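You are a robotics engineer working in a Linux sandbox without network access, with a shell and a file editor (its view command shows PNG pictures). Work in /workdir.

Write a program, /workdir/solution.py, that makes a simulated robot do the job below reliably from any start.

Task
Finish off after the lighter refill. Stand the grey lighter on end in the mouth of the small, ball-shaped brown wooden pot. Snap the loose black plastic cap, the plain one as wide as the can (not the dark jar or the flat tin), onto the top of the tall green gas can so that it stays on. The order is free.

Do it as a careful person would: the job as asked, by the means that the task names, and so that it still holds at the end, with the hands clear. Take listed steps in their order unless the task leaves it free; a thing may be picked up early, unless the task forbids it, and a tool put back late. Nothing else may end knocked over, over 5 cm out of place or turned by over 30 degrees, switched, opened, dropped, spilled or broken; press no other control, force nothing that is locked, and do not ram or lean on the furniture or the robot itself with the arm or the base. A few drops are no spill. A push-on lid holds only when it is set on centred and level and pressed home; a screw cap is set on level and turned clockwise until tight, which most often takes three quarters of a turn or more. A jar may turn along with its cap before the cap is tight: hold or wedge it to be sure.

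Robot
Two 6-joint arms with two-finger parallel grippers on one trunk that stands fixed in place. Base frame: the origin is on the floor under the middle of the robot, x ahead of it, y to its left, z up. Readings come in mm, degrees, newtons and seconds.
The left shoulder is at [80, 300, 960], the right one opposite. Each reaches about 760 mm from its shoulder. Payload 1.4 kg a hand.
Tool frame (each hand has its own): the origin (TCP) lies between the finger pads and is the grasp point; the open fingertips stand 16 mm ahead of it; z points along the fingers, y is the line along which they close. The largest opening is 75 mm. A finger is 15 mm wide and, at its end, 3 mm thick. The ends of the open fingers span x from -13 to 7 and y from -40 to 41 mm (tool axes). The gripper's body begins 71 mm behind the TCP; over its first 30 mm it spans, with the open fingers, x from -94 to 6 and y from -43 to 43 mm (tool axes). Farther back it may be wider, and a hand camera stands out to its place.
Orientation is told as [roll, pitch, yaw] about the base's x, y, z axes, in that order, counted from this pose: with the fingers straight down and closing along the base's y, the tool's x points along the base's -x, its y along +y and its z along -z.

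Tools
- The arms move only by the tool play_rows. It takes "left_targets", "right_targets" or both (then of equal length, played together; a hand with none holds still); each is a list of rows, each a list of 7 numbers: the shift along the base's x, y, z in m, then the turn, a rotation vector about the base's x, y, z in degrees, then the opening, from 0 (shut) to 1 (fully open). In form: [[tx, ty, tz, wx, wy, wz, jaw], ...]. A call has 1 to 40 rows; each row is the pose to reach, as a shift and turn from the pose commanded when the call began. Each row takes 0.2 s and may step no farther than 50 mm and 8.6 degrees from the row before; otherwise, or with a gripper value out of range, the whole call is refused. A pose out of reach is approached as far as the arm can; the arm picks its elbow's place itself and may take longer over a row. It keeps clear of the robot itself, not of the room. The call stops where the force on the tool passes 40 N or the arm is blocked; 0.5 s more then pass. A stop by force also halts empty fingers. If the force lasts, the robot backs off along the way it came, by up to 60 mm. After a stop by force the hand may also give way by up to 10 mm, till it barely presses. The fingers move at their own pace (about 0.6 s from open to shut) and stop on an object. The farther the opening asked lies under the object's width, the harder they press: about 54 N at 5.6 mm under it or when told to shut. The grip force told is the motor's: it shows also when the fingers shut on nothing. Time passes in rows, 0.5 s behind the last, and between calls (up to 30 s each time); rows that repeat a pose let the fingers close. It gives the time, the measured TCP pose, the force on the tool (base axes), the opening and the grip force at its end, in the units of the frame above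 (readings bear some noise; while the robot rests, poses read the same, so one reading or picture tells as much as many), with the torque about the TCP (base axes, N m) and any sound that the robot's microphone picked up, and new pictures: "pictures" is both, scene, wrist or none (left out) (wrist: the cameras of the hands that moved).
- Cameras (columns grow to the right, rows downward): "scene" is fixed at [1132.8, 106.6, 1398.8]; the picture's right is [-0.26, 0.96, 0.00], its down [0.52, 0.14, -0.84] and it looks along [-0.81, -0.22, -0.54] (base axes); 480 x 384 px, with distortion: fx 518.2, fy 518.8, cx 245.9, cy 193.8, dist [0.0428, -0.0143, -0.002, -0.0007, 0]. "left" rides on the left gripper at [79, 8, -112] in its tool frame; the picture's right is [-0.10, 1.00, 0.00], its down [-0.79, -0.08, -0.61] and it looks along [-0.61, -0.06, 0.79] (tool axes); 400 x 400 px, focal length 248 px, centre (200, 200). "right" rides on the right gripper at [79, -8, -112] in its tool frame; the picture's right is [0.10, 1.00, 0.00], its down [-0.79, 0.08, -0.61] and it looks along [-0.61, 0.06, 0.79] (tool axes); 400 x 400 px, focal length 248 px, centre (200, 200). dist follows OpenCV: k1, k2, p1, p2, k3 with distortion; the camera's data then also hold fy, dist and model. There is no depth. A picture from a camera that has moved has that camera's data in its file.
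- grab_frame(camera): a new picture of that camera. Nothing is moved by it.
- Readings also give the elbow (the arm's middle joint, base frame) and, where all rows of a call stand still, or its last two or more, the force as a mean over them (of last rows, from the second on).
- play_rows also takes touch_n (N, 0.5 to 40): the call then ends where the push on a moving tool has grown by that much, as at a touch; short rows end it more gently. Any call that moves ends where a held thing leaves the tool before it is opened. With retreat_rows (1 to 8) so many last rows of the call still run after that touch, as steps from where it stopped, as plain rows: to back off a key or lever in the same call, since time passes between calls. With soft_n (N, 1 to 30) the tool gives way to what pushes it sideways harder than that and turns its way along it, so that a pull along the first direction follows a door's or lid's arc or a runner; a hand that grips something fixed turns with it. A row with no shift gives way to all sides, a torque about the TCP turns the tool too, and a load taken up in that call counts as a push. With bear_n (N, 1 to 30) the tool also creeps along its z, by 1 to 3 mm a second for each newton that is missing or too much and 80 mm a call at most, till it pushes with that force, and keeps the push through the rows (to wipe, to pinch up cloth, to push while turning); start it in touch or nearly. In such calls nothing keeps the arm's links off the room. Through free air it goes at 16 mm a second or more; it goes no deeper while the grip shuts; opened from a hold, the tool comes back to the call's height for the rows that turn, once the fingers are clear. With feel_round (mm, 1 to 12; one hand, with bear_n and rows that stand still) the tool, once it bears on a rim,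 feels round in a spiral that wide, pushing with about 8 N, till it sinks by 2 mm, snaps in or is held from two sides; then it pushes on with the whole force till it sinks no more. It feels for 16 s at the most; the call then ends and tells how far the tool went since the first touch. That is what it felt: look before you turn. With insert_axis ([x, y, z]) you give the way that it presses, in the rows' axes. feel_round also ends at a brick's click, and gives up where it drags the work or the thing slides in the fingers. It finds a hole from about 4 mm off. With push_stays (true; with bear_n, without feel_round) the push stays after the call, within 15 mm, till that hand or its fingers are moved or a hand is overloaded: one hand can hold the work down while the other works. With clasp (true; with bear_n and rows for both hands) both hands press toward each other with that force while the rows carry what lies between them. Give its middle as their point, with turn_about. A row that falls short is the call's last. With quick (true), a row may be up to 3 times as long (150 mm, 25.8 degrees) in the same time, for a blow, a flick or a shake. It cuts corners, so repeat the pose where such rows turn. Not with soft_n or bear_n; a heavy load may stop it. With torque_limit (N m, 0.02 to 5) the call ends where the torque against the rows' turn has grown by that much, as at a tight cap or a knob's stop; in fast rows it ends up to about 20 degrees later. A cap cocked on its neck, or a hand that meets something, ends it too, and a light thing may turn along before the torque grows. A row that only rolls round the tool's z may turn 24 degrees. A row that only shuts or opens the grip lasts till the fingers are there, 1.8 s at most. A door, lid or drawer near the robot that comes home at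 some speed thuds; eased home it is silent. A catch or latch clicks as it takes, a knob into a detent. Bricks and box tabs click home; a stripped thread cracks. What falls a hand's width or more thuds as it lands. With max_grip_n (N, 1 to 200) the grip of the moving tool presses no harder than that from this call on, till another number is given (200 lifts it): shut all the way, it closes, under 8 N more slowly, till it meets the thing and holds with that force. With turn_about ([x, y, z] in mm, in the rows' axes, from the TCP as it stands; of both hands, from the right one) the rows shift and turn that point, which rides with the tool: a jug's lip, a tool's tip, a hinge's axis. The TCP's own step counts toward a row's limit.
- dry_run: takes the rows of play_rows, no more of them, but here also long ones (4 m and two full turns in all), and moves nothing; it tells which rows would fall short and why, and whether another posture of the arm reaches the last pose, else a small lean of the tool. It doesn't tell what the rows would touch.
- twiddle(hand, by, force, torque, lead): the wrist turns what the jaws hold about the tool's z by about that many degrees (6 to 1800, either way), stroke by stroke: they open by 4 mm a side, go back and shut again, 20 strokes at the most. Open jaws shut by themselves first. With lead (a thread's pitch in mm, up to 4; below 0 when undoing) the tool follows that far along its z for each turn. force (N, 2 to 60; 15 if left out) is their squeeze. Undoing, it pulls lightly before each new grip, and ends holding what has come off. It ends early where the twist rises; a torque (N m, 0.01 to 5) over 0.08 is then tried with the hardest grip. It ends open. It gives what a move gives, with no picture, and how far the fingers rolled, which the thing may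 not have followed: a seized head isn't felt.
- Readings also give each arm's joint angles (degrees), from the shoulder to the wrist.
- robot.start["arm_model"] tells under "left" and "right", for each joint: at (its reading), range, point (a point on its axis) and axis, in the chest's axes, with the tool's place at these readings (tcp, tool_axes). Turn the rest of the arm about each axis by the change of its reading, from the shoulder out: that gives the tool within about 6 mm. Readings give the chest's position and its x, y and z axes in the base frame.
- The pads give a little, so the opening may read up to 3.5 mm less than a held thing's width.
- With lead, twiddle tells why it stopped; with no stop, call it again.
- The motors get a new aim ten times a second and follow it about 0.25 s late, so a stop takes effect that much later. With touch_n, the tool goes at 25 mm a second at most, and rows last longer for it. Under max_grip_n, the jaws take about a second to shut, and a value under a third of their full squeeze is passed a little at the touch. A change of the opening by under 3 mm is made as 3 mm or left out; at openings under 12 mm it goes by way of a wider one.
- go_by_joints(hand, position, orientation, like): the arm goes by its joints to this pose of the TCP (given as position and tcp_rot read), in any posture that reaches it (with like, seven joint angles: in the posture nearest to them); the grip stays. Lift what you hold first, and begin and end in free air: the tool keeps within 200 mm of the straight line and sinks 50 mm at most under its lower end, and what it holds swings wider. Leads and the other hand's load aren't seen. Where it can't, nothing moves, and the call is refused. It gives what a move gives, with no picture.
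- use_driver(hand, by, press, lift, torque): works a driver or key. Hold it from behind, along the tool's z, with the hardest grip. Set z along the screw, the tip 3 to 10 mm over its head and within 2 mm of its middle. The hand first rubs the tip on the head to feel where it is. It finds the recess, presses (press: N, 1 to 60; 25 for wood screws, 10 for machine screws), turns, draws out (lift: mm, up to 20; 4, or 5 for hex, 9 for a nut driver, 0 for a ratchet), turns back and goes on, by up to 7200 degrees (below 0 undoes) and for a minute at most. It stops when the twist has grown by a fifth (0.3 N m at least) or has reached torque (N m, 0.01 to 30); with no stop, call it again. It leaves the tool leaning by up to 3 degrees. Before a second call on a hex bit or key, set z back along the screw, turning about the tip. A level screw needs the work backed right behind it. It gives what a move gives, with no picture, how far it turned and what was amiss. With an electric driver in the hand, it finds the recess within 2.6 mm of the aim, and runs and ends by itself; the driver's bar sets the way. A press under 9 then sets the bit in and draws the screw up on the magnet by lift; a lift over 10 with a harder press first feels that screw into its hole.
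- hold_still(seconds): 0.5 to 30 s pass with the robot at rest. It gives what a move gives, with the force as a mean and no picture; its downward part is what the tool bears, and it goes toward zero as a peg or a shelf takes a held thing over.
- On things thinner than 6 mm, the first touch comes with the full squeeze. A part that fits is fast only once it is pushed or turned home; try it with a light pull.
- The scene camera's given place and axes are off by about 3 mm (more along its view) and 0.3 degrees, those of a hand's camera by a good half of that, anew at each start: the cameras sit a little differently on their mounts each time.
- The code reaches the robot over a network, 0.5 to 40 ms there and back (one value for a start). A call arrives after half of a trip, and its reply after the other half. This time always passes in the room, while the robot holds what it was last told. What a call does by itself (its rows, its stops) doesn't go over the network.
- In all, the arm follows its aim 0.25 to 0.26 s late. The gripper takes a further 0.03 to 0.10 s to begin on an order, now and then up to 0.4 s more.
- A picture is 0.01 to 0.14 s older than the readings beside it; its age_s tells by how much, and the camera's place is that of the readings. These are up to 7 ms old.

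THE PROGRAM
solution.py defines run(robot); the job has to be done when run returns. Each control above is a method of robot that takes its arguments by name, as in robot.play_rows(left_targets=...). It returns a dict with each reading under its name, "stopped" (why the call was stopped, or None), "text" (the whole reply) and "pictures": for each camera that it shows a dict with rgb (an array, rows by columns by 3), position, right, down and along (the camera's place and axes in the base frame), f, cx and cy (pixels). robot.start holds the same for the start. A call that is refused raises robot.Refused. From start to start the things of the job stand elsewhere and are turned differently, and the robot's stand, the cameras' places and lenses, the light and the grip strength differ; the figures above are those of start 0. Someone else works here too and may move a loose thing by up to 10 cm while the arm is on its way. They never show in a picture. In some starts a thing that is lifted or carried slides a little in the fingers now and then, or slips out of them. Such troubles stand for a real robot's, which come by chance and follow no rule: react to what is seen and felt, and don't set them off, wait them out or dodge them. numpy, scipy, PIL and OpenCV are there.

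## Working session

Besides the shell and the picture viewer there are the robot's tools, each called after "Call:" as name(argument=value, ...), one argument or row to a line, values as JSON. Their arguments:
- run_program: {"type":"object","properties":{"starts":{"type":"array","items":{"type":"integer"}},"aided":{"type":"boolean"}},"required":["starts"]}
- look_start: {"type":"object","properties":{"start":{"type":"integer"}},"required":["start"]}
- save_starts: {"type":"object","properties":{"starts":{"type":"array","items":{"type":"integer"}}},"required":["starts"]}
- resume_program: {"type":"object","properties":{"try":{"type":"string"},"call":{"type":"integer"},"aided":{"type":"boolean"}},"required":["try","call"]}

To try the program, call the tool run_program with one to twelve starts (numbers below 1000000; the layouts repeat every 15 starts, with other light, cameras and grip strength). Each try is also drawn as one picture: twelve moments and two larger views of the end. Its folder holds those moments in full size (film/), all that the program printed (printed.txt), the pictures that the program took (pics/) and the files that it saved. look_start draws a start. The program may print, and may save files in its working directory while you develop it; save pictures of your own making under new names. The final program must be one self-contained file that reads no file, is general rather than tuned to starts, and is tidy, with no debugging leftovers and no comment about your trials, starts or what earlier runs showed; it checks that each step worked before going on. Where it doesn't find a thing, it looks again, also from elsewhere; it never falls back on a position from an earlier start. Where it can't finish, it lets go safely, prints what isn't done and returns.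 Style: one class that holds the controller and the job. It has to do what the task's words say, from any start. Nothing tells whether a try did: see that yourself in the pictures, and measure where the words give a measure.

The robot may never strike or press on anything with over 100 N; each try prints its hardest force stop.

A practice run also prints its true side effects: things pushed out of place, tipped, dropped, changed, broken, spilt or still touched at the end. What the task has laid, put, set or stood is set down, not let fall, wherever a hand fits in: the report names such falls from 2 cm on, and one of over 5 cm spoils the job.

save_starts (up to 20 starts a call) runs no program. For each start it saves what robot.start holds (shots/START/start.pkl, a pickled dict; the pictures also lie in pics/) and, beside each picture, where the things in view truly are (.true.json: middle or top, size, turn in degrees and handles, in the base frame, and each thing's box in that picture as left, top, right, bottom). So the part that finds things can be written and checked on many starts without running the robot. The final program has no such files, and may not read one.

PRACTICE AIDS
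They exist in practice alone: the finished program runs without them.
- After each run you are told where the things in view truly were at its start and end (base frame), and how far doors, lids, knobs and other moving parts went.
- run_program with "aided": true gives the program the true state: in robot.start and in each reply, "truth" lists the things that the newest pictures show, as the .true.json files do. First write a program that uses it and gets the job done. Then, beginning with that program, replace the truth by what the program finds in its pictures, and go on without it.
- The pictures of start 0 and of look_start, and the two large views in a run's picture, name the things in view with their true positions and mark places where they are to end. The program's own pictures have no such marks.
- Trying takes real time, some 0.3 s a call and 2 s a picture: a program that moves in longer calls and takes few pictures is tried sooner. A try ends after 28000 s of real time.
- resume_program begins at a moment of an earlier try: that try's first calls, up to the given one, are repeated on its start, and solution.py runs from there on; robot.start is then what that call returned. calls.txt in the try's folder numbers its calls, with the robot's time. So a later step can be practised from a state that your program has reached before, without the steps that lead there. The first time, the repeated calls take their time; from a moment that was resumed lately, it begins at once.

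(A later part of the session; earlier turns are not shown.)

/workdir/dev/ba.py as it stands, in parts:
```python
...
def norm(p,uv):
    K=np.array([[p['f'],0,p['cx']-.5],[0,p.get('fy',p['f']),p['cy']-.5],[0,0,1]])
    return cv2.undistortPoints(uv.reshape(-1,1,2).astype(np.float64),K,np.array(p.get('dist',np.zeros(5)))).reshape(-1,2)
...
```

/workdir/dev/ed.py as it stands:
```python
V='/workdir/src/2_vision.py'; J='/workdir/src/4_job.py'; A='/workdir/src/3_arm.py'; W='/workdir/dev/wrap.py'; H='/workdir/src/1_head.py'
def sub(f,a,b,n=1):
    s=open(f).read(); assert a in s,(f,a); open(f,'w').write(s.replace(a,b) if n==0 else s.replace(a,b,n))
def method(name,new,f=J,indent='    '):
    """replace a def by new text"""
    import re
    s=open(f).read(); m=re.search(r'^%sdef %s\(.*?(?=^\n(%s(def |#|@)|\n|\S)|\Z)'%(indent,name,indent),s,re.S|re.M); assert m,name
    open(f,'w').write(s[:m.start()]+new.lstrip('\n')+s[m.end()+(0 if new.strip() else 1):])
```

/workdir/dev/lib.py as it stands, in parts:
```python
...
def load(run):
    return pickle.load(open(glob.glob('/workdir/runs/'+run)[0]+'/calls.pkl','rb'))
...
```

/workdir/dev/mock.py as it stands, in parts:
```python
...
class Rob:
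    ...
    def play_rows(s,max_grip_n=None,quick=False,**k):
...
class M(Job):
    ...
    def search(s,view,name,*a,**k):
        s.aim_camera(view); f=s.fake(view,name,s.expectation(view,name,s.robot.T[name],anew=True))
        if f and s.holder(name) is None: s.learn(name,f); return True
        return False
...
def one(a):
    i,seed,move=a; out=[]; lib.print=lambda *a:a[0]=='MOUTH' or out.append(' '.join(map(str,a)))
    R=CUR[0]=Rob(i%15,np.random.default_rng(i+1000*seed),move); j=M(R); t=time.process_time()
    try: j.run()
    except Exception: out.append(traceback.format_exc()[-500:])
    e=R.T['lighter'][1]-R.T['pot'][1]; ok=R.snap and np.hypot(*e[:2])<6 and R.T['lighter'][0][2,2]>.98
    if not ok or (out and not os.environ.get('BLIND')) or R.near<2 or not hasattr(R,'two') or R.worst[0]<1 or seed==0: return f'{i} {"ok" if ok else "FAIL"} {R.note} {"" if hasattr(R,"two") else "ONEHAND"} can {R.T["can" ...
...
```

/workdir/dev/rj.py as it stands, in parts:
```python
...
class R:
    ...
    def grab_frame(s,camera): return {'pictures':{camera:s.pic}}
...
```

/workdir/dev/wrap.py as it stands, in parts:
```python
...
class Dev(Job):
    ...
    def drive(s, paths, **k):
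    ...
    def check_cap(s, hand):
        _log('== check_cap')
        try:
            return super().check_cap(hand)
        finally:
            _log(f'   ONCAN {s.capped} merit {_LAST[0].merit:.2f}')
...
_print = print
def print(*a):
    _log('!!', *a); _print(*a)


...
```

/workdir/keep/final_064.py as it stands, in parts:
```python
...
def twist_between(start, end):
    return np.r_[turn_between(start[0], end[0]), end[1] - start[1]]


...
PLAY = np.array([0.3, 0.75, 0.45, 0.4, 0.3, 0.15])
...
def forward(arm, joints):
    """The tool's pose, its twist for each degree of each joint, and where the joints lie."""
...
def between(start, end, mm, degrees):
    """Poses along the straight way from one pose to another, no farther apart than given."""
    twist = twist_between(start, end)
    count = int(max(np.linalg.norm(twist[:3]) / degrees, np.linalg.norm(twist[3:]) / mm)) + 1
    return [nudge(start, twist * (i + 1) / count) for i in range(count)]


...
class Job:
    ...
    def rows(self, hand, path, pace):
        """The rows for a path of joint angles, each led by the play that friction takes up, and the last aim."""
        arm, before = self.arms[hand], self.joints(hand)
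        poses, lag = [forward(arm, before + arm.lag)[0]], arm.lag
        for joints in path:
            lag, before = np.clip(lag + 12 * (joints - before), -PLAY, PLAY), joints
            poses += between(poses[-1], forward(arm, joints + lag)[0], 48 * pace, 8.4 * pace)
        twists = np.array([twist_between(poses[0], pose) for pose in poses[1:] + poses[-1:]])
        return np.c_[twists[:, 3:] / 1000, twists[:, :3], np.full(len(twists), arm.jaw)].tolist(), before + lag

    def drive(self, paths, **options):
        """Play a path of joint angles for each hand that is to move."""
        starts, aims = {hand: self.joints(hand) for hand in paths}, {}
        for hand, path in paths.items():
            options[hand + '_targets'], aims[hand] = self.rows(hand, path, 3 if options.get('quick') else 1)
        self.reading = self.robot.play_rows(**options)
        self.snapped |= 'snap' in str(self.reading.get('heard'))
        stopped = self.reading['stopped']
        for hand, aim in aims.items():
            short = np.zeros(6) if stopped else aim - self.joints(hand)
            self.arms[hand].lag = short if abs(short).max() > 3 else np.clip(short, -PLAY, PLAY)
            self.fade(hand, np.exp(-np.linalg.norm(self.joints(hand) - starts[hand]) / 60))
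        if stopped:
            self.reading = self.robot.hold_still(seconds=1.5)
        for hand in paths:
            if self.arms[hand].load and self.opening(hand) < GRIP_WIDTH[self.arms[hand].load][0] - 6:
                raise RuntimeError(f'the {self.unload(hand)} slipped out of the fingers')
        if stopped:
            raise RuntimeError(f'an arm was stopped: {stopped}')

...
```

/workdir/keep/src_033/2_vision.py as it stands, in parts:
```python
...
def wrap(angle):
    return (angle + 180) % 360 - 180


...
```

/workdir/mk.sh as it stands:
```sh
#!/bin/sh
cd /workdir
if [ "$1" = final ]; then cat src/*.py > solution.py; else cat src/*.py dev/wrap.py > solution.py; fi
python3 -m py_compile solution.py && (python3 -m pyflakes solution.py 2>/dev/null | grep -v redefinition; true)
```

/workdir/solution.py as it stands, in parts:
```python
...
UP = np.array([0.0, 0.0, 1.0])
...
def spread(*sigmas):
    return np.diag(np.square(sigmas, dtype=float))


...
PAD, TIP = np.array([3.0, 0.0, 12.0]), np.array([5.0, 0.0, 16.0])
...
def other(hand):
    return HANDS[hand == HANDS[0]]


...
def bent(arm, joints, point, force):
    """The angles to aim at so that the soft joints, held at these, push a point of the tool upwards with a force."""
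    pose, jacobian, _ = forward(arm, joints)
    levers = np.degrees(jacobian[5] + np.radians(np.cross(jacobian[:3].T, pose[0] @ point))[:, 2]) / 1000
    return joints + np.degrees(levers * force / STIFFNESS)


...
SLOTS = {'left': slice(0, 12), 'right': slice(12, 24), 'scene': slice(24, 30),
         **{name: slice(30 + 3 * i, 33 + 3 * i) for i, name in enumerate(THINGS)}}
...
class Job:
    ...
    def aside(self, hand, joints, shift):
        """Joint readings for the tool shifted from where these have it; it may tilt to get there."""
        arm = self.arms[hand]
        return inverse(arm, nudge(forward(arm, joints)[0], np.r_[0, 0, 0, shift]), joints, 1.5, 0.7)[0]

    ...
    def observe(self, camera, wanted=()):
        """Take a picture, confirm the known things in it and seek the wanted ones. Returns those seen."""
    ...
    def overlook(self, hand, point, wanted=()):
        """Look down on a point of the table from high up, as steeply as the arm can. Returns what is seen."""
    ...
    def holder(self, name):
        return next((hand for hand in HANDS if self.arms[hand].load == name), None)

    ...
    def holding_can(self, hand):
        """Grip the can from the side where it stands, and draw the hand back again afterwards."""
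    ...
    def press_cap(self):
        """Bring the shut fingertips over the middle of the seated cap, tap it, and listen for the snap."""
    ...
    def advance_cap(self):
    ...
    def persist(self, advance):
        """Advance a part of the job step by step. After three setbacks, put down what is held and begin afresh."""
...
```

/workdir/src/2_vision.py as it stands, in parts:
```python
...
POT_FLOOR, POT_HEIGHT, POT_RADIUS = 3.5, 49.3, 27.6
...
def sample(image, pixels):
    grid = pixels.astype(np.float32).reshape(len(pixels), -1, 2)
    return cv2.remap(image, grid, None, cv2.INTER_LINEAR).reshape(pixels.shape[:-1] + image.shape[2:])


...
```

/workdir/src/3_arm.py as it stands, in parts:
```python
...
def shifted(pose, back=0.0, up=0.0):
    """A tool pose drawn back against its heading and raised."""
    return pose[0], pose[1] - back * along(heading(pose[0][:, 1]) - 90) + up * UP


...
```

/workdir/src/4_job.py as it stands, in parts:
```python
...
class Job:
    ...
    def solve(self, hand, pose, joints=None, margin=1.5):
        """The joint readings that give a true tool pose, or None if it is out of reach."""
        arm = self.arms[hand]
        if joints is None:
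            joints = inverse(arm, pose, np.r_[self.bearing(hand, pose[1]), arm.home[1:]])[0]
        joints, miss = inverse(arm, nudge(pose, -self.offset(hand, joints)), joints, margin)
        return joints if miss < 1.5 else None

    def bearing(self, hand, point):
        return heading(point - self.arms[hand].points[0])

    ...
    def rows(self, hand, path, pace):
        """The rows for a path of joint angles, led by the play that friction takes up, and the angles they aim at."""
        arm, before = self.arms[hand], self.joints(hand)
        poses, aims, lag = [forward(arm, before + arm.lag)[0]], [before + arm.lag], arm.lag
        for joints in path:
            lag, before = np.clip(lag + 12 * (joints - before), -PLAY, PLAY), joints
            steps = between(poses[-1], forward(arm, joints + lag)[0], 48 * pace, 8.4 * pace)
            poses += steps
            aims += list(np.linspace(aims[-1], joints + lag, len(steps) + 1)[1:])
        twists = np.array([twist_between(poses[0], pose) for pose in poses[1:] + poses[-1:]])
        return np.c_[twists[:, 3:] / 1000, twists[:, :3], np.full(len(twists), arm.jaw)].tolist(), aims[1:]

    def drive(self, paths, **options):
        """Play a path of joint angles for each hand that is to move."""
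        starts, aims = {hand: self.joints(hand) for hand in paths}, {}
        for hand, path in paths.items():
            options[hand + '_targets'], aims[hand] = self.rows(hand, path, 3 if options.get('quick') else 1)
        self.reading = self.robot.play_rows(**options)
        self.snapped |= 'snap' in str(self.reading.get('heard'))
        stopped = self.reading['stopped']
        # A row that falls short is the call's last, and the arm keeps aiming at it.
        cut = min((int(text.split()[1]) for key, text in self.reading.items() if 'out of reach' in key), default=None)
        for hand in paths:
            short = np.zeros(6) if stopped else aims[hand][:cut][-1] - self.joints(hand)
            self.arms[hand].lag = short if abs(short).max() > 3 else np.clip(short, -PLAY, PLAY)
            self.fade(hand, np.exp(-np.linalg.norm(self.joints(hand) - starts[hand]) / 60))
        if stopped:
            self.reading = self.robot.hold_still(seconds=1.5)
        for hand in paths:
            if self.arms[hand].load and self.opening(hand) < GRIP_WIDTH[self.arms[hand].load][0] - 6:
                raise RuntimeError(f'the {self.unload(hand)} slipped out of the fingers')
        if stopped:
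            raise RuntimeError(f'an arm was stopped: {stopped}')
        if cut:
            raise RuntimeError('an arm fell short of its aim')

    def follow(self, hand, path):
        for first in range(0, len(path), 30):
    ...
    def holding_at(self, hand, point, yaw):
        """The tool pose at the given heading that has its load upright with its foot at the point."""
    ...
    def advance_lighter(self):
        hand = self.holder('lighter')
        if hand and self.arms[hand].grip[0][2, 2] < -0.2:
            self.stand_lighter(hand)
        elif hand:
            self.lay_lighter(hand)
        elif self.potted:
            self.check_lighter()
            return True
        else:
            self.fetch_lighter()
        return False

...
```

```bash
cd /workdir; cat > dev/mkx4.py <<'E'
"""mkx4.py n "variants" : aided repeated taps; variant = (push, pull, hold force, landing rows, end force, split)"""
import sys,glob
src = ''.join(open(f).read() for f in sorted(glob.glob('/workdir/src/*.py'))) + open('/workdir/dev/wrap.py').read()
open('/workdir/solution.py','w').write(src+f'\nCOUNT={sys.argv[1]}\nVAR=[{sys.argv[2]}]\n'+'''
class X(Dev):
    def truth(self):
        self.robot.grab_frame(camera='scene'); T=self.robot.truth
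        return np.array(T['paper tissue strip']['own_corners']),np.array(T['butane can']['centre']),T['butane can']['tilt']
    def tap(self, hand):
        helper, joints = other(hand), self.joints(hand)
        push, pull, hold, n, end, split = self.var
        with self.holding_can(helper):
            self.ph=[self.truth()]; hj=self.joints(helper); z0=self.reading['right_position'][2]
            forces=[1.2,1.2,pull]+([hold] if split else list(np.linspace(hold,end,n)))
            paths={hand:[bent(self.arms[hand], joints, TIP, -f) for f in (0,0,push,0)]+[self.aside(hand, joints, 12*UP)]*(len(forces)-4+2*split),
                   helper:[bent(self.arms[helper],hj,PAD,f) for f in forces+[hold]*2*split]}
            with contextlib.suppress(RuntimeError):
                self.drive(paths, quick=True)
                self.note=('!' if self.snapped else '')
                if split:
                    self.note+=f"h{self.reading['right_position'][2]-z0:.0f}"; self.ph.append(self.truth())
                    self.drive({helper:[bent(self.arms[helper],hj,PAD,f) for f in np.linspace(hold,end,n)]})
            self.ph.append(self.truth())
            if abs(self.reading['right_position'][2]-z0)>5: self.note+='S'
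        self.covariance[SLOTS['can'], SLOTS['can']] += spread(2, 6, 6)
    def run(self):
        self.observe('scene', ['can', 'pot', 'cap', 'torch'])
        self.overlook('right', self.places['can'][1] - [0, 50, 0])
        self.persist(lambda: self.capped and not self.holder('cap') and not self.check_cap('left') or self.advance_cap()); out={}
        self.park=lambda hand: None
        for k in range(COUNT):
            self.var=VAR[k%len(VAR)]; self.snapped=False; self.note='-'; self.ph=[]
            try: self.press_cap()
            except RuntimeError as e:
                if 'snap' not in str(e): self.note+='E'
            P=self.ph; out.setdefault(k%len(VAR),[]).append(self.note+':'+'/'.join(f'{np.linalg.norm(a[0]-b[0],axis=1).max():.0f}' for a,b in zip(P,P[1:])))
            if self.truth()[2]>5: break
        for k,v in out.items(): _print(VAR[k],' '.join(v))
Dev = X
''')
E
python3 dev/mkx4.py 20 "(6,8,4.5,7,0,0),(6,8,4.5,16,0,1)"; python3 -m py_compile solution.py
```

```text
(no output)
```

Call:
run_program(
  starts=[137732,7,4],
  aided=true,
)

```text
start 137732: the program ran to its end; ended at 823 s after 553 calls; force stops 0; side effects: none; picture: runs/070_start137732/film.png
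truly, at the start (base frame, mm): pocket lighter middle [478.0, -5.0, 768.0], turned -85.0 degrees; small wooden pot middle [581.0, -265.0, 784.0], turned 71.0 degrees; butane can middle [499.0, 63.0, 857.0], turned -75.0 degrees; square file middle [433.0, 217.0, 763.0], turned -65.0 degrees; mechanical pencil middle [499.0, 169.0, 764.0], turned -48.0 degrees; steel micro spatula middle [465.0, 105.0, 762.0], turned 6.0 degrees; push pin middle [488.0, -47.0, 765.0], turned 76.0 degrees; stubby screwdriver middle [562.0, 171.0, 770.0], turned 14.0 degrees; can cap middle [600.0, -100.0, 778.0], turned 0.0 degrees; paper tissue strip middle [480.0, -24.0, 761.0], its own corners [[427.0, -193.0, 760.0], [523.0, -193.0, 760.0], [545.0, 145.0, 771.0], [441.0, 129.0, 763.0]], 100% lying open; ballpoint pen middle [566.0, 165.0, 765.0], turned -94.0 degrees; clipper lever middle [604.0, 241.0, 767.0], turned to -0.0 degrees (shut 0.0, open 360.0); nail clipper middle [605.0, 243.0, 765.0], turned -109.0 degrees; thick filling nozzle middle [450.0, 28.0, 767.0], turned 0.0 degrees; brass spacer middle [618.0, 281.0, 764.0], turned 16.0 degrees; chewing gum pack middle [617.0, 184.0, 764.0], turned -39.0 degrees
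truly, at the end (base frame, mm): pocket lighter middle [478.0, -5.0, 768.0], turned -85.0 degrees; small wooden pot middle [581.0, -265.0, 784.0], turned 71.0 degrees; butane can middle [498.0, 87.0, 857.0], turned -69.0 degrees; can cap middle [498.0, 87.0, 959.0], turned -2.0 degrees; thick filling nozzle middle [450.0, 28.0, 767.0], turned -1.0 degrees; paper tissue strip middle [480.0, -26.0, 764.0], its own corners [[428.0, -194.0, 760.0], [524.0, -193.0, 760.0], [532.0, 121.0, 801.0], [445.0, 128.0, 779.0]], 95% lying open; push pin middle [488.0, -46.0, 765.0], turned 75.0 degrees; steel micro spatula middle [462.0, 116.0, 762.0], turned 22.0 degrees; splitter socket middle [552.0, 47.0, 765.0], turned 82.0 degrees; splitter socket middle [565.0, 45.0, 765.0], turned 88.0 degrees; wrapped plaster middle [569.0, -10.0, 760.0], its own corners [[546.0, -51.0, 760.0], [611.0, 9.0, 760.0], [611.0, 9.0, 760.0], [531.0, -27.0, 761.0]], 100% lying open; mechanical pencil middle [499.0, 169.0, 764.0], turned -48.0 degrees; thin gold ring middle [583.0, 68.0, 762.0], turned 19.0 degrees; splitter lead middle [580.0, 92.0, 764.0]; splitter lead middle [588.0, 88.0, 764.0]; gold cluster ring middle [599.0, 58.0, 763.0], turned 53.0 degrees
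truly, parts that move: clipper lever turns from 0 (shut) to 360 (open) degrees: -0 at the start, -0 to -0 on the way, -0 at the end; torch button slides from 0 (shut) to 2 (open) mm: -0 at the start, -0 to -0 on the way, -0 at the end; valve stem slides from 0 (shut) to 2 (open) mm: -0 at the start, -0 to -0 on the way, -0 at the end; task lamp button slides from 0 (shut) to 3 (open) mm: -0 at the start, -0 to -0 on the way, -0 at the end; gas lever slides from 0 (shut) to 3 (open) mm: -0 at the start, -0 to -0 on the way, -0 at the end
Setback: the way to the cap is blocked.
(6, 8, 4.5, 7, 0, 0) !:2 :1 :2 :4 :5 :6 :4 :2 :1 :16
(6, 8, 4.5, 16, 0, 1) h12:2/3 h11:2/4 h11:6/9 h9:12/16 h11:14/25 h11:10/39 h10:37/38 h13:37/7 h14:10/16 h14:27/28
t 822.8 calls 553 pics 176 cpu 81

start 7: the program ran to its end; ended at 830 s after 583 calls; force stops 0; side effects: none; picture: runs/070_start7/film.png
truly, at the start (base frame, mm): pocket lighter middle [478.0, 45.0, 768.0], turned -85.0 degrees; small wooden pot middle [647.0, -277.0, 784.0], turned -46.0 degrees; butane can middle [499.0, 113.0, 857.0], turned -75.0 degrees; square file middle [433.0, 267.0, 763.0], turned -65.0 degrees; mechanical pencil middle [499.0, 219.0, 764.0], turned -48.0 degrees; steel micro spatula middle [465.0, 155.0, 762.0], turned 6.0 degrees; stubby screwdriver middle [562.0, 221.0, 770.0], turned 14.0 degrees; ballpoint pen middle [566.0, 215.0, 765.0], turned -94.0 degrees; clipper lever middle [604.0, 291.0, 767.0], turned to -0.0 degrees (shut 0.0, open 360.0); nail clipper middle [605.0, 293.0, 765.0], turned -109.0 degrees; brass spacer middle [618.0, 331.0, 764.0], turned 16.0 degrees; thick filling nozzle middle [450.0, 78.0, 767.0], turned 0.0 degrees; chewing gum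 pack middle [617.0, 234.0, 764.0], turned -39.0 degrees; splitter lead middle [580.0, 142.0, 764.0]; splitter lead middle [588.0, 138.0, 764.0]; splitter socket middle [552.0, 97.0, 765.0], turned 82.0 degrees
truly, at the end (base frame, mm): pocket lighter middle [478.0, 45.0, 768.0], turned -85.0 degrees; small wooden pot middle [647.0, -277.0, 784.0], turned -46.0 degrees; butane can middle [496.0, 134.0, 857.0], turned -78.0 degrees; can cap middle [496.0, 134.0, 959.0], turned 6.0 degrees; thick filling nozzle middle [449.0, 77.0, 767.0], turned 3.0 degrees; paper tissue strip middle [480.0, 25.0, 763.0], its own corners [[429.0, -143.0, 760.0], [524.0, -143.0, 760.0], [537.0, 188.0, 790.0], [452.0, 168.0, 791.0]], 98% lying open; push pin middle [488.0, 5.0, 765.0], turned 77.0 degrees; steel micro spatula middle [462.0, 166.0, 762.0], turned 21.0 degrees; splitter socket middle [552.0, 97.0, 765.0], turned 82.0 degrees; splitter socket middle [565.0, 95.0, 765.0], turned 88.0 degrees; wrapped plaster middle [569.0, 40.0, 760.0], its own corners [[546.0, -1.0, 760.0], [611.0, 59.0, 760.0], [611.0, 59.0, 760.0], [531.0, 23.0, 761.0]], 100% lying open; thin gold ring middle [583.0, 118.0, 762.0], turned 19.0 degrees; mechanical pencil middle [499.0, 219.0, 764.0], turned -48.0 degrees; splitter lead middle [580.0, 142.0, 764.0]; splitter lead middle [588.0, 138.0, 764.0]; gold cluster ring middle [599.0, 108.0, 763.0], turned 53.0 degrees
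truly, parts that move: clipper lever turns from 0 (shut) to 360 (open) degrees: -0 at the start, -0 to -0 on the way, -0 at the end; valve stem slides from 0 (shut) to 2 (open) mm: -0 at the start, -0 to -0 on the way, -0 at the end; torch button slides from 0 (shut) to 2 (open) mm: -0 at the start, -0 to -0 on the way, -0 at the end; gas lever slides from 0 (shut) to 3 (open) mm: -0 at the start, -0 to -0 on the way, -0 at the end
(6, 8, 4.5, 7, 0, 0) !:1 :1 :1 :4 :1 :8 :0 :22 :1 :2
(6, 8, 4.5, 16, 0, 1) h17:1/1 h11:1/1 h20:1/6 h15:2/4 h13:4/6 h13:4/6 h15:5/8 h15:35/38 h12:41/12 h15:6/19
t 829.4 calls 583 pics 190 cpu 87

start 4: the program ran to its end; ended at 792 s after 546 calls; force stops 0; side effects: none; picture: runs/070_start4/film.png
truly, at the start (base frame, mm): pocket lighter middle [478.0, 45.0, 768.0], turned -85.0 degrees; small wooden pot middle [501.0, -195.0, 784.0], turned -97.0 degrees; butane can middle [499.0, 113.0, 857.0], turned -75.0 degrees; square file middle [433.0, 267.0, 763.0], turned -65.0 degrees; mechanical pencil middle [499.0, 219.0, 764.0], turned -48.0 degrees; steel micro spatula middle [465.0, 155.0, 762.0], turned 6.0 degrees; stubby screwdriver middle [562.0, 221.0, 770.0], turned 14.0 degrees; ballpoint pen middle [566.0, 215.0, 765.0], turned -94.0 degrees; clipper lever middle [604.0, 291.0, 767.0], turned to -0.0 degrees (shut 0.0, open 360.0); nail clipper middle [605.0, 293.0, 765.0], turned -109.0 degrees; brass spacer middle [618.0, 331.0, 764.0], turned 16.0 degrees; thick filling nozzle middle [450.0, 78.0, 767.0], turned 0.0 degrees; chewing gum pack middle [617.0, 234.0, 764.0], turned -39.0 degrees; splitter lead middle [580.0, 142.0, 764.0]; splitter lead middle [588.0, 138.0, 764.0]; splitter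 socket middle [552.0, 97.0, 765.0], turned 82.0 degrees
truly, at the end (base frame, mm): pocket lighter middle [478.0, 45.0, 768.0], turned -85.0 degrees; small wooden pot middle [501.0, -195.0, 784.0], turned -97.0 degrees; butane can middle [505.0, 135.0, 857.0], turned -75.0 degrees; can cap middle [505.0, 135.0, 959.0], turned 10.0 degrees; paper tissue strip middle [480.0, 24.0, 764.0], its own corners [[427.0, -143.0, 760.0], [523.0, -143.0, 760.0], [538.0, 183.0, 793.0], [445.0, 177.0, 782.0]], 97% lying open; push pin middle [488.0, 4.0, 765.0], turned 76.0 degrees; steel micro spatula middle [464.0, 161.0, 762.0], turned 14.0 degrees; splitter socket middle [552.0, 97.0, 765.0], turned 82.0 degrees; splitter socket middle [565.0, 95.0, 765.0], turned 88.0 degrees; wrapped plaster middle [569.0, 40.0, 760.0], its own corners [[546.0, -1.0, 760.0], [611.0, 59.0, 760.0], [611.0, 59.0, 760.0], [531.0, 23.0, 761.0]], 100% lying open; thin gold ring middle [583.0, 118.0, 762.0], turned 19.0 degrees; mechanical pencil middle [499.0, 219.0, 764.0], turned -48.0 degrees; splitter lead middle [580.0, 142.0, 764.0]; splitter lead middle [588.0, 138.0, 764.0]; gold cluster ring middle [599.0, 108.0, 763.0], turned 53.0 degrees; stubby screwdriver middle [562.0, 221.0, 770.0], turned 14.0 degrees
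truly, parts that move: clipper lever turns from 0 (shut) to 360 (open) degrees: -0 at the start, -0 to -0 on the way, -0 at the end; valve stem slides from 0 (shut) to 2 (open) mm: -0 at the start, -0 to -0 on the way, -0 at the end; torch button slides from 0 (shut) to 2 (open) mm: -0 at the start, -0 to -0 on the way, -0 at the end
(6, 8, 4.5, 7, 0, 0) !:0 :1 :0 :0 :1 :1 :6 :1 :2 :2
(6, 8, 4.5, 16, 0, 1) h13:1/1 h15:1/1 h14:2/2 h18:2/4 h13:3/2 h12:3/5 h13:9/10 h16:10/7 h12:15/8 h13:10/12
t 791.2 calls 546 pics 172 cpu 77
```

```bash
cd /workdir; ./mk.sh final; python3 - <<'E'
import pickle,glob,re,collections
c=collections.Counter(); ex={}
def walk(o,f,depth=0):
    if isinstance(o,dict):
        for k,v in o.items():
            if isinstance(k,str) and 'reach' in k:
                key=(re.sub('left|right','H',k),re.sub(r'[\d.]+','N',str(v))[:120]); c[key]+=1; ex.setdefault(key,(f.split('/')[-2],v))
            elif depth<4 and k!='pictures': walk(v,f,depth+1)
    elif isinstance(o,(list,tuple)) and depth<4:
        for v in o: walk(v,f,depth+1)
for f in glob.glob('/workdir/runs/*/calls.pkl')+glob.glob('/workdir/runs/*/log.pkl'):
    try: walk(pickle.load(open(f,'rb')),f)
    except Exception as e: print(f,e)
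for k,n in c.most_common(): print(n,k,ex[k])
E
grep -rh "out of reach" runs/*/printed.txt runs/*/log.txt | sed 's/[0-9.]\+/N/g' | cut -c1-200 | sort | uniq -c | sort -rn | head
```

```text
62 ('H hand out of reach, approached as far as the arm can', 'row N (row N: the arm would meet the other arm; short by N mm and N degrees)') ('061_start490318', 'row 3 (row 3: the arm would meet the other arm; short by 21.0 mm and 3.0 degrees)')
      2 setback: the pot is out of reach
      2 !! setback: the pot is out of reach
      1 left hand out of reach, approached as far as the arm can: row N (row N: the arm would meet the other arm; short by N mm and N degrees)
      1 ['arm_model', 'chest axes', 'chest position', 'left hand out of reach, approached as far as the arm can', "left joints allow a turn about the tool's z of", 'pictures', 'stopped', 't', 'text']
```

```bash
cd /workdir; cat > solution.py <<'E'
def run(robot):
    def go(rows):
        r = robot.play_rows(right_targets=rows)
        print(len(rows), r['t'], r['right_position'], r['stopped'], {k: v for k, v in r.items() if 'reach' in k})
    go([[0, 0, 0.04 * k, 0, -3 * k, 0, 1] for k in range(1, 5)])
    out = [0.04 * k for k in range(1, 12)]
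    go([[x, 0, 0, 0, 0, 0, 1] for x in out + out[::-1][1:] + [0]])
    go([[-0.02 * k, 0, 0, 0, 0, 0, 1] for k in range(1, 6)])
    go([[-0.02 * k, 0, 0, 0, 0, 0, 1] for k in range(1, 6)])
    go([[0.04 * k, 0, 0, 0, 0, 0, 1] for k in range(1, 12)])
    go([[-0.02 * k, 0, 0, 0, 0, 0, 1] for k in range(1, 6)])
E
```

```text
(no output)
```

Call:
run_program(
  starts=[1],
  aided=true,
)

```text
start 1: the program ran to its end; ended at 8 s after 6 calls; force stops 0; side effects: none; picture: runs/071_start1/film.png
truly, at the start (base frame, mm): pocket lighter middle [478.0, 45.0, 768.0], turned -85.0 degrees; small wooden pot middle [586.0, -285.0, 784.0], turned -130.0 degrees; butane can middle [499.0, 113.0, 857.0], turned -75.0 degrees; square file middle [433.0, 267.0, 763.0], turned -65.0 degrees; mechanical pencil middle [499.0, 219.0, 764.0], turned -48.0 degrees; steel micro spatula middle [465.0, 155.0, 762.0], turned 6.0 degrees; stubby screwdriver middle [562.0, 221.0, 770.0], turned 14.0 degrees; ballpoint pen middle [566.0, 215.0, 765.0], turned -94.0 degrees; clipper lever middle [604.0, 291.0, 767.0], turned to -0.0 degrees (shut 0.0, open 360.0); nail clipper middle [605.0, 293.0, 765.0], turned -109.0 degrees; brass spacer middle [618.0, 331.0, 764.0], turned 16.0 degrees; thick filling nozzle middle [450.0, 78.0, 767.0], turned 0.0 degrees; chewing gum pack middle [617.0, 234.0, 764.0], turned -39.0 degrees; splitter lead middle [580.0, 142.0, 764.0]; splitter lead middle [588.0, 138.0, 764.0]; splitter socket middle [552.0, 97.0, 765.0], turned 82.0 degrees
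truly, at the end (base frame, mm): pocket lighter middle [478.0, 45.0, 768.0], turned -85.0 degrees; small wooden pot middle [586.0, -285.0, 784.0], turned -130.0 degrees; butane can middle [499.0, 113.0, 857.0], turned -75.0 degrees; square file middle [433.0, 267.0, 763.0], turned -65.0 degrees; mechanical pencil middle [499.0, 219.0, 764.0], turned -48.0 degrees; steel micro spatula middle [465.0, 155.0, 762.0], turned 6.0 degrees; stubby screwdriver middle [562.0, 221.0, 770.0], turned 14.0 degrees; ballpoint pen middle [566.0, 215.0, 765.0], turned -94.0 degrees; clipper lever middle [604.0, 291.0, 767.0], turned to -0.0 degrees (shut 0.0, open 360.0); nail clipper middle [605.0, 293.0, 765.0], turned -109.0 degrees; brass spacer middle [618.0, 331.0, 764.0], turned 16.0 degrees; thick filling nozzle middle [450.0, 78.0, 767.0], turned 0.0 degrees; chewing gum pack middle [617.0, 234.0, 764.0], turned -39.0 degrees; splitter lead middle [580.0, 142.0, 764.0]; splitter lead middle [588.0, 138.0, 764.0]; splitter socket middle [552.0, 97.0, 765.0], turned 82.0 degrees
truly, parts that move: clipper lever turns from 0 (shut) to 360 (open) degrees: -0 at the start, -0 to -0 on the way, -0 at the end
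4 1.4 [399.6, -296.9, 1040.5] None {}
22 2.3 [457.4, -296.4, 1044.6] None {'right hand out of reach, approached as far as the arm can': 'row 2 (row 2: joint 4 at its end (1 is at the shoulder); short by 21.0 mm and 0.0 degrees)'}
5 3.8 [357.5, -297.5, 1042.3] None {}
5 5.3 [258.5, -297.2, 1043.1] None {}
11 7.0 [462.6, -296.7, 1043.1] None {'right hand out of reach, approached as far as the arm can': 'row 6 (row 6: joint 4 at its end (1 is at the shoulder); short by 35.0 mm and 0.0 degrees)'}
5 8.5 [362.8, -297.2, 1041.3] None {}
```

```bash
cd /workdir/dev; cat > e72.py <<'E'
from ed import *
sub(J,'''        """The rows for a path of joint angles, led by the play that friction takes up, and the angles they aim at."""
        arm, before = self.arms[hand], self.joints(hand)
        poses, aims, lag = [forward(arm, before + arm.lag)[0]], [before + arm.lag], arm.lag
        for joints in path:
            lag, before = np.clip(lag + 12 * (joints - before), -PLAY, PLAY), joints
            steps = between(poses[-1], forward(arm, joints + lag)[0], 48 * pace, 8.4 * pace)
            poses += steps
            aims += list(np.linspace(aims[-1], joints + lag, len(steps) + 1)[1:])
        twists = np.array([twist_between(poses[0], pose) for pose in poses[1:] + poses[-1:]])
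        return np.c_[twists[:, 3:] / 1000, twists[:, :3], np.full(len(twists), arm.jaw)].tolist(), aims[1:]
''','''        """The rows for a path of joint angles, each led by the play that friction takes up, and the last aim."""
        arm, before = self.arms[hand], self.joints(hand)
        poses, lag = [forward(arm, before + arm.lag)[0]], arm.lag
        for joints in path:
            lag, before = np.clip(lag + 12 * (joints - before), -PLAY, PLAY), joints
            poses += between(poses[-1], forward(arm, joints + lag)[0], 48 * pace, 8.4 * pace)
        twists = np.array([twist_between(poses[0], pose) for pose in poses[1:] + poses[-1:]])
        return np.c_[twists[:, 3:] / 1000, twists[:, :3], np.full(len(twists), arm.jaw)].tolist(), before + lag
''')
sub(J,'''        stopped = self.reading['stopped']
        # A row that falls short is the call's last, and the arm keeps aiming at it.
        cut = min((int(text.split()[1]) for key, text in self.reading.items() if 'out of reach' in key), default=None)
        for hand in paths:
            short = np.zeros(6) if stopped else aims[hand][:cut][-1] - self.joints(hand)
''','''        shortfall = next((text for key, text in self.reading.items() if 'out of reach' in key), None)
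        stopped = self.reading['stopped'] or shortfall  # either ends the call where the arm has got to
        for hand, aim in aims.items():
            short = np.zeros(6) if stopped else aim - self.joints(hand)
''')
sub(J,'''        if cut:
            raise RuntimeError('an arm fell short of its aim')
''','')
E
python3 e72.py; cd ..; ./mk.sh final; diff keep/final_064.py solution.py; awk 'length>120' solution.py | wc -l; cd dev; export OMP_NUM_THREADS=1; python3 mock.py 15 1; time python3 mock.py 90 3 any | cut -c1-260
```

```text
543c543
< SEARCH_MERIT = {'can': 0.55, 'cap': 0.8, 'pot': 0.62, 'lighter': 0.5, 'torch': 0.65}
---
> SEARCH_MERIT = {'can': 0.63, 'cap': 0.8, 'pot': 0.62, 'lighter': 0.5, 'torch': 0.65}
646c646,647
<         stopped = self.reading['stopped']
---
>         shortfall = next((text for key, text in self.reading.items() if 'out of reach' in key), None)
>         stopped = self.reading['stopped'] or shortfall  # either ends the call where the arm has got to
725c726
<     def travel(self, hand, goal, height=TABLE + 120, ignore=()):
---
>     def cross(self, hand, goal, height, ignore=()):
730c731,732
<         enough = min(25, *(self.room(hand, joints, opening, ignore) - 2 for joints in ends))
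---
>         first, last = (self.room(hand, joints, opening, ignore) - 2 for joints in ends)
>         needs = np.minimum([first, np.inf, last], 25)  # for the way up, across and down
736,739c738,742
<             path = sweep([ends[0], *vias, ends[1]])
<             room = min(self.room(hand, joints, opening, ignore) for joints in path)
<             best = max(best, (room, path), key=lambda way: way[0])
<             if best[0] >= enough:
---
>             legs = [sweep(leg) for leg in ((ends[0], vias[0]), vias, (vias[1], ends[1]))]
>             rooms = np.array([min(self.room(hand, joints, opening, ignore) for joints in leg) for leg in legs])
>             if all(rooms >= np.minimum(needs, 5)):
>                 best = max(best, (min(rooms - needs), sum(legs, [])), key=lambda way: way[0])
>             if best[0] >= 0:
741c744
<         if best[0] < min(enough, 5):
---
>         if best[1] is None:
744a748,757
>     def park(self, hand):
>         point, side = self.tool(hand)[1], 1 if hand == 'left' else -1
>         if point[0] > 420 or point[1] * side < 230 or point[2] < TABLE + 100:
>             self.cross(hand, (attitude(0, 8), np.array([340.0, 260 * side, TABLE + 200])), TABLE + 170)
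> 
>     def travel(self, hand, goal, height=TABLE + 120):
>         """Get the other arm out of the way, then bring this one to a pose."""
>         self.park(other(hand))
>         self.cross(hand, goal, height)
> 
948d960
<                 self.park(other(hand))
950c962,963
<                 self.set_jaw(hand, 75)
---
>                 if not self.arms[hand].load:
>                     self.set_jaw(hand, 75)
959d971
<         hand = 'left' if self.arms['right'].load else 'right'
961c973
<             if name in self.overlook(hand, point, {name, 'can', 'torch'} - set(self.places)):
---
>             if name in self.overlook('right', point, {name, 'can', 'torch'} - set(self.places)):
966,970d977
<     def park(self, hand):
<         point, side = self.tool(hand)[1], 1 if hand == 'left' else -1
<         if point[0] > 420 or point[1] * side < 230 or point[2] < TABLE + 100:
<             self.travel(hand, (attitude(0, 8), np.array([340.0, 260 * side, TABLE + 200])), TABLE + 170)
< 
1077,1078c1084
<         """Get the other arm out of the way, and have this one's error measured before it comes near a point."""
<         self.park(other(hand))
---
>         """Have an arm's error measured before it comes near a point."""
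1085c1091
<         def over(height):
---
>         def over(height, back=0.0):
1087c1093
<             return self.holding_at(hand, can + height * UP, self.bearing(hand, can))
---
>             return shifted(self.holding_at(hand, can + height * UP, self.bearing(hand, can)), back)
1092c1098
<         goal, self.capped, self.snapped = over(CAN_TOP + 22), True, False
---
>         goal, self.capped, self.snapped = over(CAN_TOP + 22, 45), True, False
1124c1130
<         self.travel(hand, outside, ignore=['other hand'])
---
>         self.cross(hand, outside, TABLE + 120, ['other hand'])
0

15 ok lighter->[575.  34.]  can [549. 113.] pot [ 569. -249.] rows 724 calls 67 cpu 8 (2, 'pot') arms 43 ['Setback: the way to the cap is blocked.']
24 FAIL lighter->[564.  52.]  can [499. 113.] pot [ 572. -202.] rows 505 calls 51 cpu 32 (25, 'torch') arms 62 ['Setback: the lighter is out of reach.', 'Setback: the lighter is out of reach.', 'Setback: the lighter is out of reach.', 'Setback: the lighter is 
30 ok pot->[ 619. -271.]  can [549. 113.] pot [ 619. -271.] rows 725 calls 67 cpu 8 (2, 'pot') arms 28 ['Setback: the way to the cap is blocked.']
31 FAIL lighter->[543.  44.]  can [499. 113.] pot [ 586. -285.] rows 514 calls 52 cpu 38 (18, 'can') arms 32 ['Setback: the lighter is out of reach.', 'Setback: the lighter is out of reach.', 'Setback: the lighter is out of reach.', 'Setback: the lighter is ou
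40 FAIL lighter->[569. 114.]  can [499. 163.] pot [ 570. -241.] rows 505 calls 51 cpu 47 (25, 'torch') arms 57 ['Setback: the lighter is out of reach.', 'Setback: the lighter is out of reach.', 'Setback: the lighter is out of reach.', 'Setback: the lighter is 
43 FAIL cap->[684. -79.] ONEHAND can [549. 163.] pot [ 636. -224.] rows 314 calls 33 cpu 8 (3, 'pot') arms 116 ['Setback: the cap is out of reach.', 'Setback: the cap is out of reach.', 'Setback: the cap is out of reach.', 'Setback: the cap is out of reach.']
50 FAIL lighter->[528.  -8.]  can [499. 113.] pot [ 723. -156.] rows 1067 calls 123 cpu 18 (25, 'torch') arms 41 ['Setback: the pot is out of reach.', 'Setback: the pot is out of reach.', 'Setback: the pot is out of reach.', 'Setback: the pot is out of reach.'
55 FAIL lighter->[552. 111.]  can [499. 163.] pot [ 570. -241.] rows 505 calls 51 cpu 29 (25, 'torch') arms 42 ['Setback: the lighter is out of reach.', 'Setback: the lighter is out of reach.', 'Setback: the lighter is out of reach.', 'Setback: the lighter is 
88 FAIL cap->[686. -41.] ONEHAND can [549. 163.] pot [ 636. -224.] rows 333 calls 33 cpu 6 (3, 'pot') arms 112 ['Setback: the cap is out of reach.', 'Setback: the cap is out of reach.', 'Setback: the cap is out of reach.', 'Setback: the cap is out of reach.']
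real	5m42.339s
user	11m14.188s
sys	0m0.262s
```

```bash
cd /workdir/dev; mkdir -p ../keep/src_072; cp ../src/*.py ../keep/src_072/; cat > m50.py <<'E'
import mock,lib,sys
from mock import *
_s=M.stand_lighter
def st(s,hand):
    arm=s.arms[hand]; pot=s.places['pot'][1]; g=arm.grip
    print('pitch',np.degrees(np.arctan2(-g[0][0,2],-g[0][2,2])).round(1),'foot',g[1].round(),'pot',pot.round(),'off',s.robot.off[hand].round(1),'est',s.state[SLOTS[hand]][:6].round(1),'lim',arm.limits[:,2:4].T.round().tolist())
    for z,b in ((POT_FLOOR+2,0),(65,0),(65,50)):
        p=shifted(s.holding_at(hand,pot+z*UP,s.bearing(hand,pot)),b); print('   ',[None if j is None else j.round().tolist() for j in (s.solve(hand,p,margin=m) for m in (3,0))])
    M.stand_lighter=_s
    return _s(s,hand)
if __name__=='__main__':
    if len(sys.argv)==1:
        M.stand_lighter=st; print(one((50,3,'any'))[:100])
    else:
        from multiprocessing import Pool
        print('\n'.join(x[:200] for x in filter(None,Pool(2).map(one,[(15*i+l,9,None) for i in range(int(sys.argv[1])) for l in map(int,sys.argv[2:])],1))))
E
export OMP_NUM_THREADS=1; python3 m50.py; time python3 m50.py 40 5 12 13
```

```text
pitch -41.2 foot [-18.  -0.  40.] pot [ 723. -156.  760.] off [ 0.8 -2.4  3.4 -3.3  2.7 -2.1] est [ 0.8 -1.8  2.2 -2.6  2.6 -2.1] lim [[25.0, 175.0], [-78.0, 84.0]]
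    [None, None]
    [None, None]
    [None, None]
50 FAIL lighter->[528.  -8.]  can [499. 113.] pot [ 723. -156.] rows 1067 calls 123 cpu 13 (25, 'tor
492 ok   can [499. 113.] pot [ 710. -154.] rows 703 calls 65 cpu 8 (3, 'pot') arms 42 ['Setback: the way to the cap is blocked.']
real	6m3.947s
user	11m55.540s
sys	0m0.155s
```

```bash
cd /workdir/dev; python3 - <<'E'
from ed import *
sub(J,"        if hand and self.arms[hand].grip[0][2, 2] < -0.2:\n","        if hand and all(self.arms[hand].grip[0][::2, 2] < -0.2):  # held so that tilting the hand up stands it up\n")
E
export OMP_NUM_THREADS=1; python3 m50.py; python3 mock.py 15 2; cd ..; ./mk.sh final; awk 'length>120' solution.py | wc -l; mkdir -p keep/src_073; cp src/*.py keep/src_073/; cp solution.py keep/final_073.py; python3 - <<'E'
import random,glob,re
used={int(re.search(r'start(\d+)',f).group(1)) for f in glob.glob('/workdir/runs/*start*')}
s=[random.randrange(1000,66000)*15+l for l in random.sample(range(15),15)]
assert not set(s)&used; print(s,[x%15 for x in s])
E
```

```text
pitch 65.9 foot [49.  0. 35.] pot [ 723. -156.  760.] off [ 0.8 -2.4  3.4 -3.3  2.7 -2.1] est [ 0.8 -1.9  2.4 -2.7  2.6 -2. ] lim [[25.0, 175.0], [-78.0, 84.0]]
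    [[11.0, 62.0, 72.0, -18.0, 87.0, 2.0], [11.0, 62.0, 72.0, -18.0, 87.0, 2.0]]
    [[11.0, 55.0, 70.0, -9.0, 87.0, 2.0], [11.0, 55.0, 70.0, -9.0, 87.0, 2.0]]
    [[11.0, 45.0, 90.0, -18.0, 87.0, 2.0], [11.0, 45.0, 90.0, -18.0, 87.0, 2.0]]

0
[643611, 822789, 406534, 524677, 28273, 565022, 746813, 90476, 412827, 681125, 565833, 145045, 347956, 980775, 910964] [6, 9, 4, 7, 13, 2, 8, 11, 12, 5, 3, 10, 1, 0, 14]
Traceback (most recent call last):
  File "/workdir/dev/m50.py", line 13, in <module>
    M.stand_lighter=st; print(one((50,3,'any'))[:100])
                              ~~~~~~~~~~~~~~~~~^^^^^^
TypeError: 'NoneType' object is not subscriptable
```

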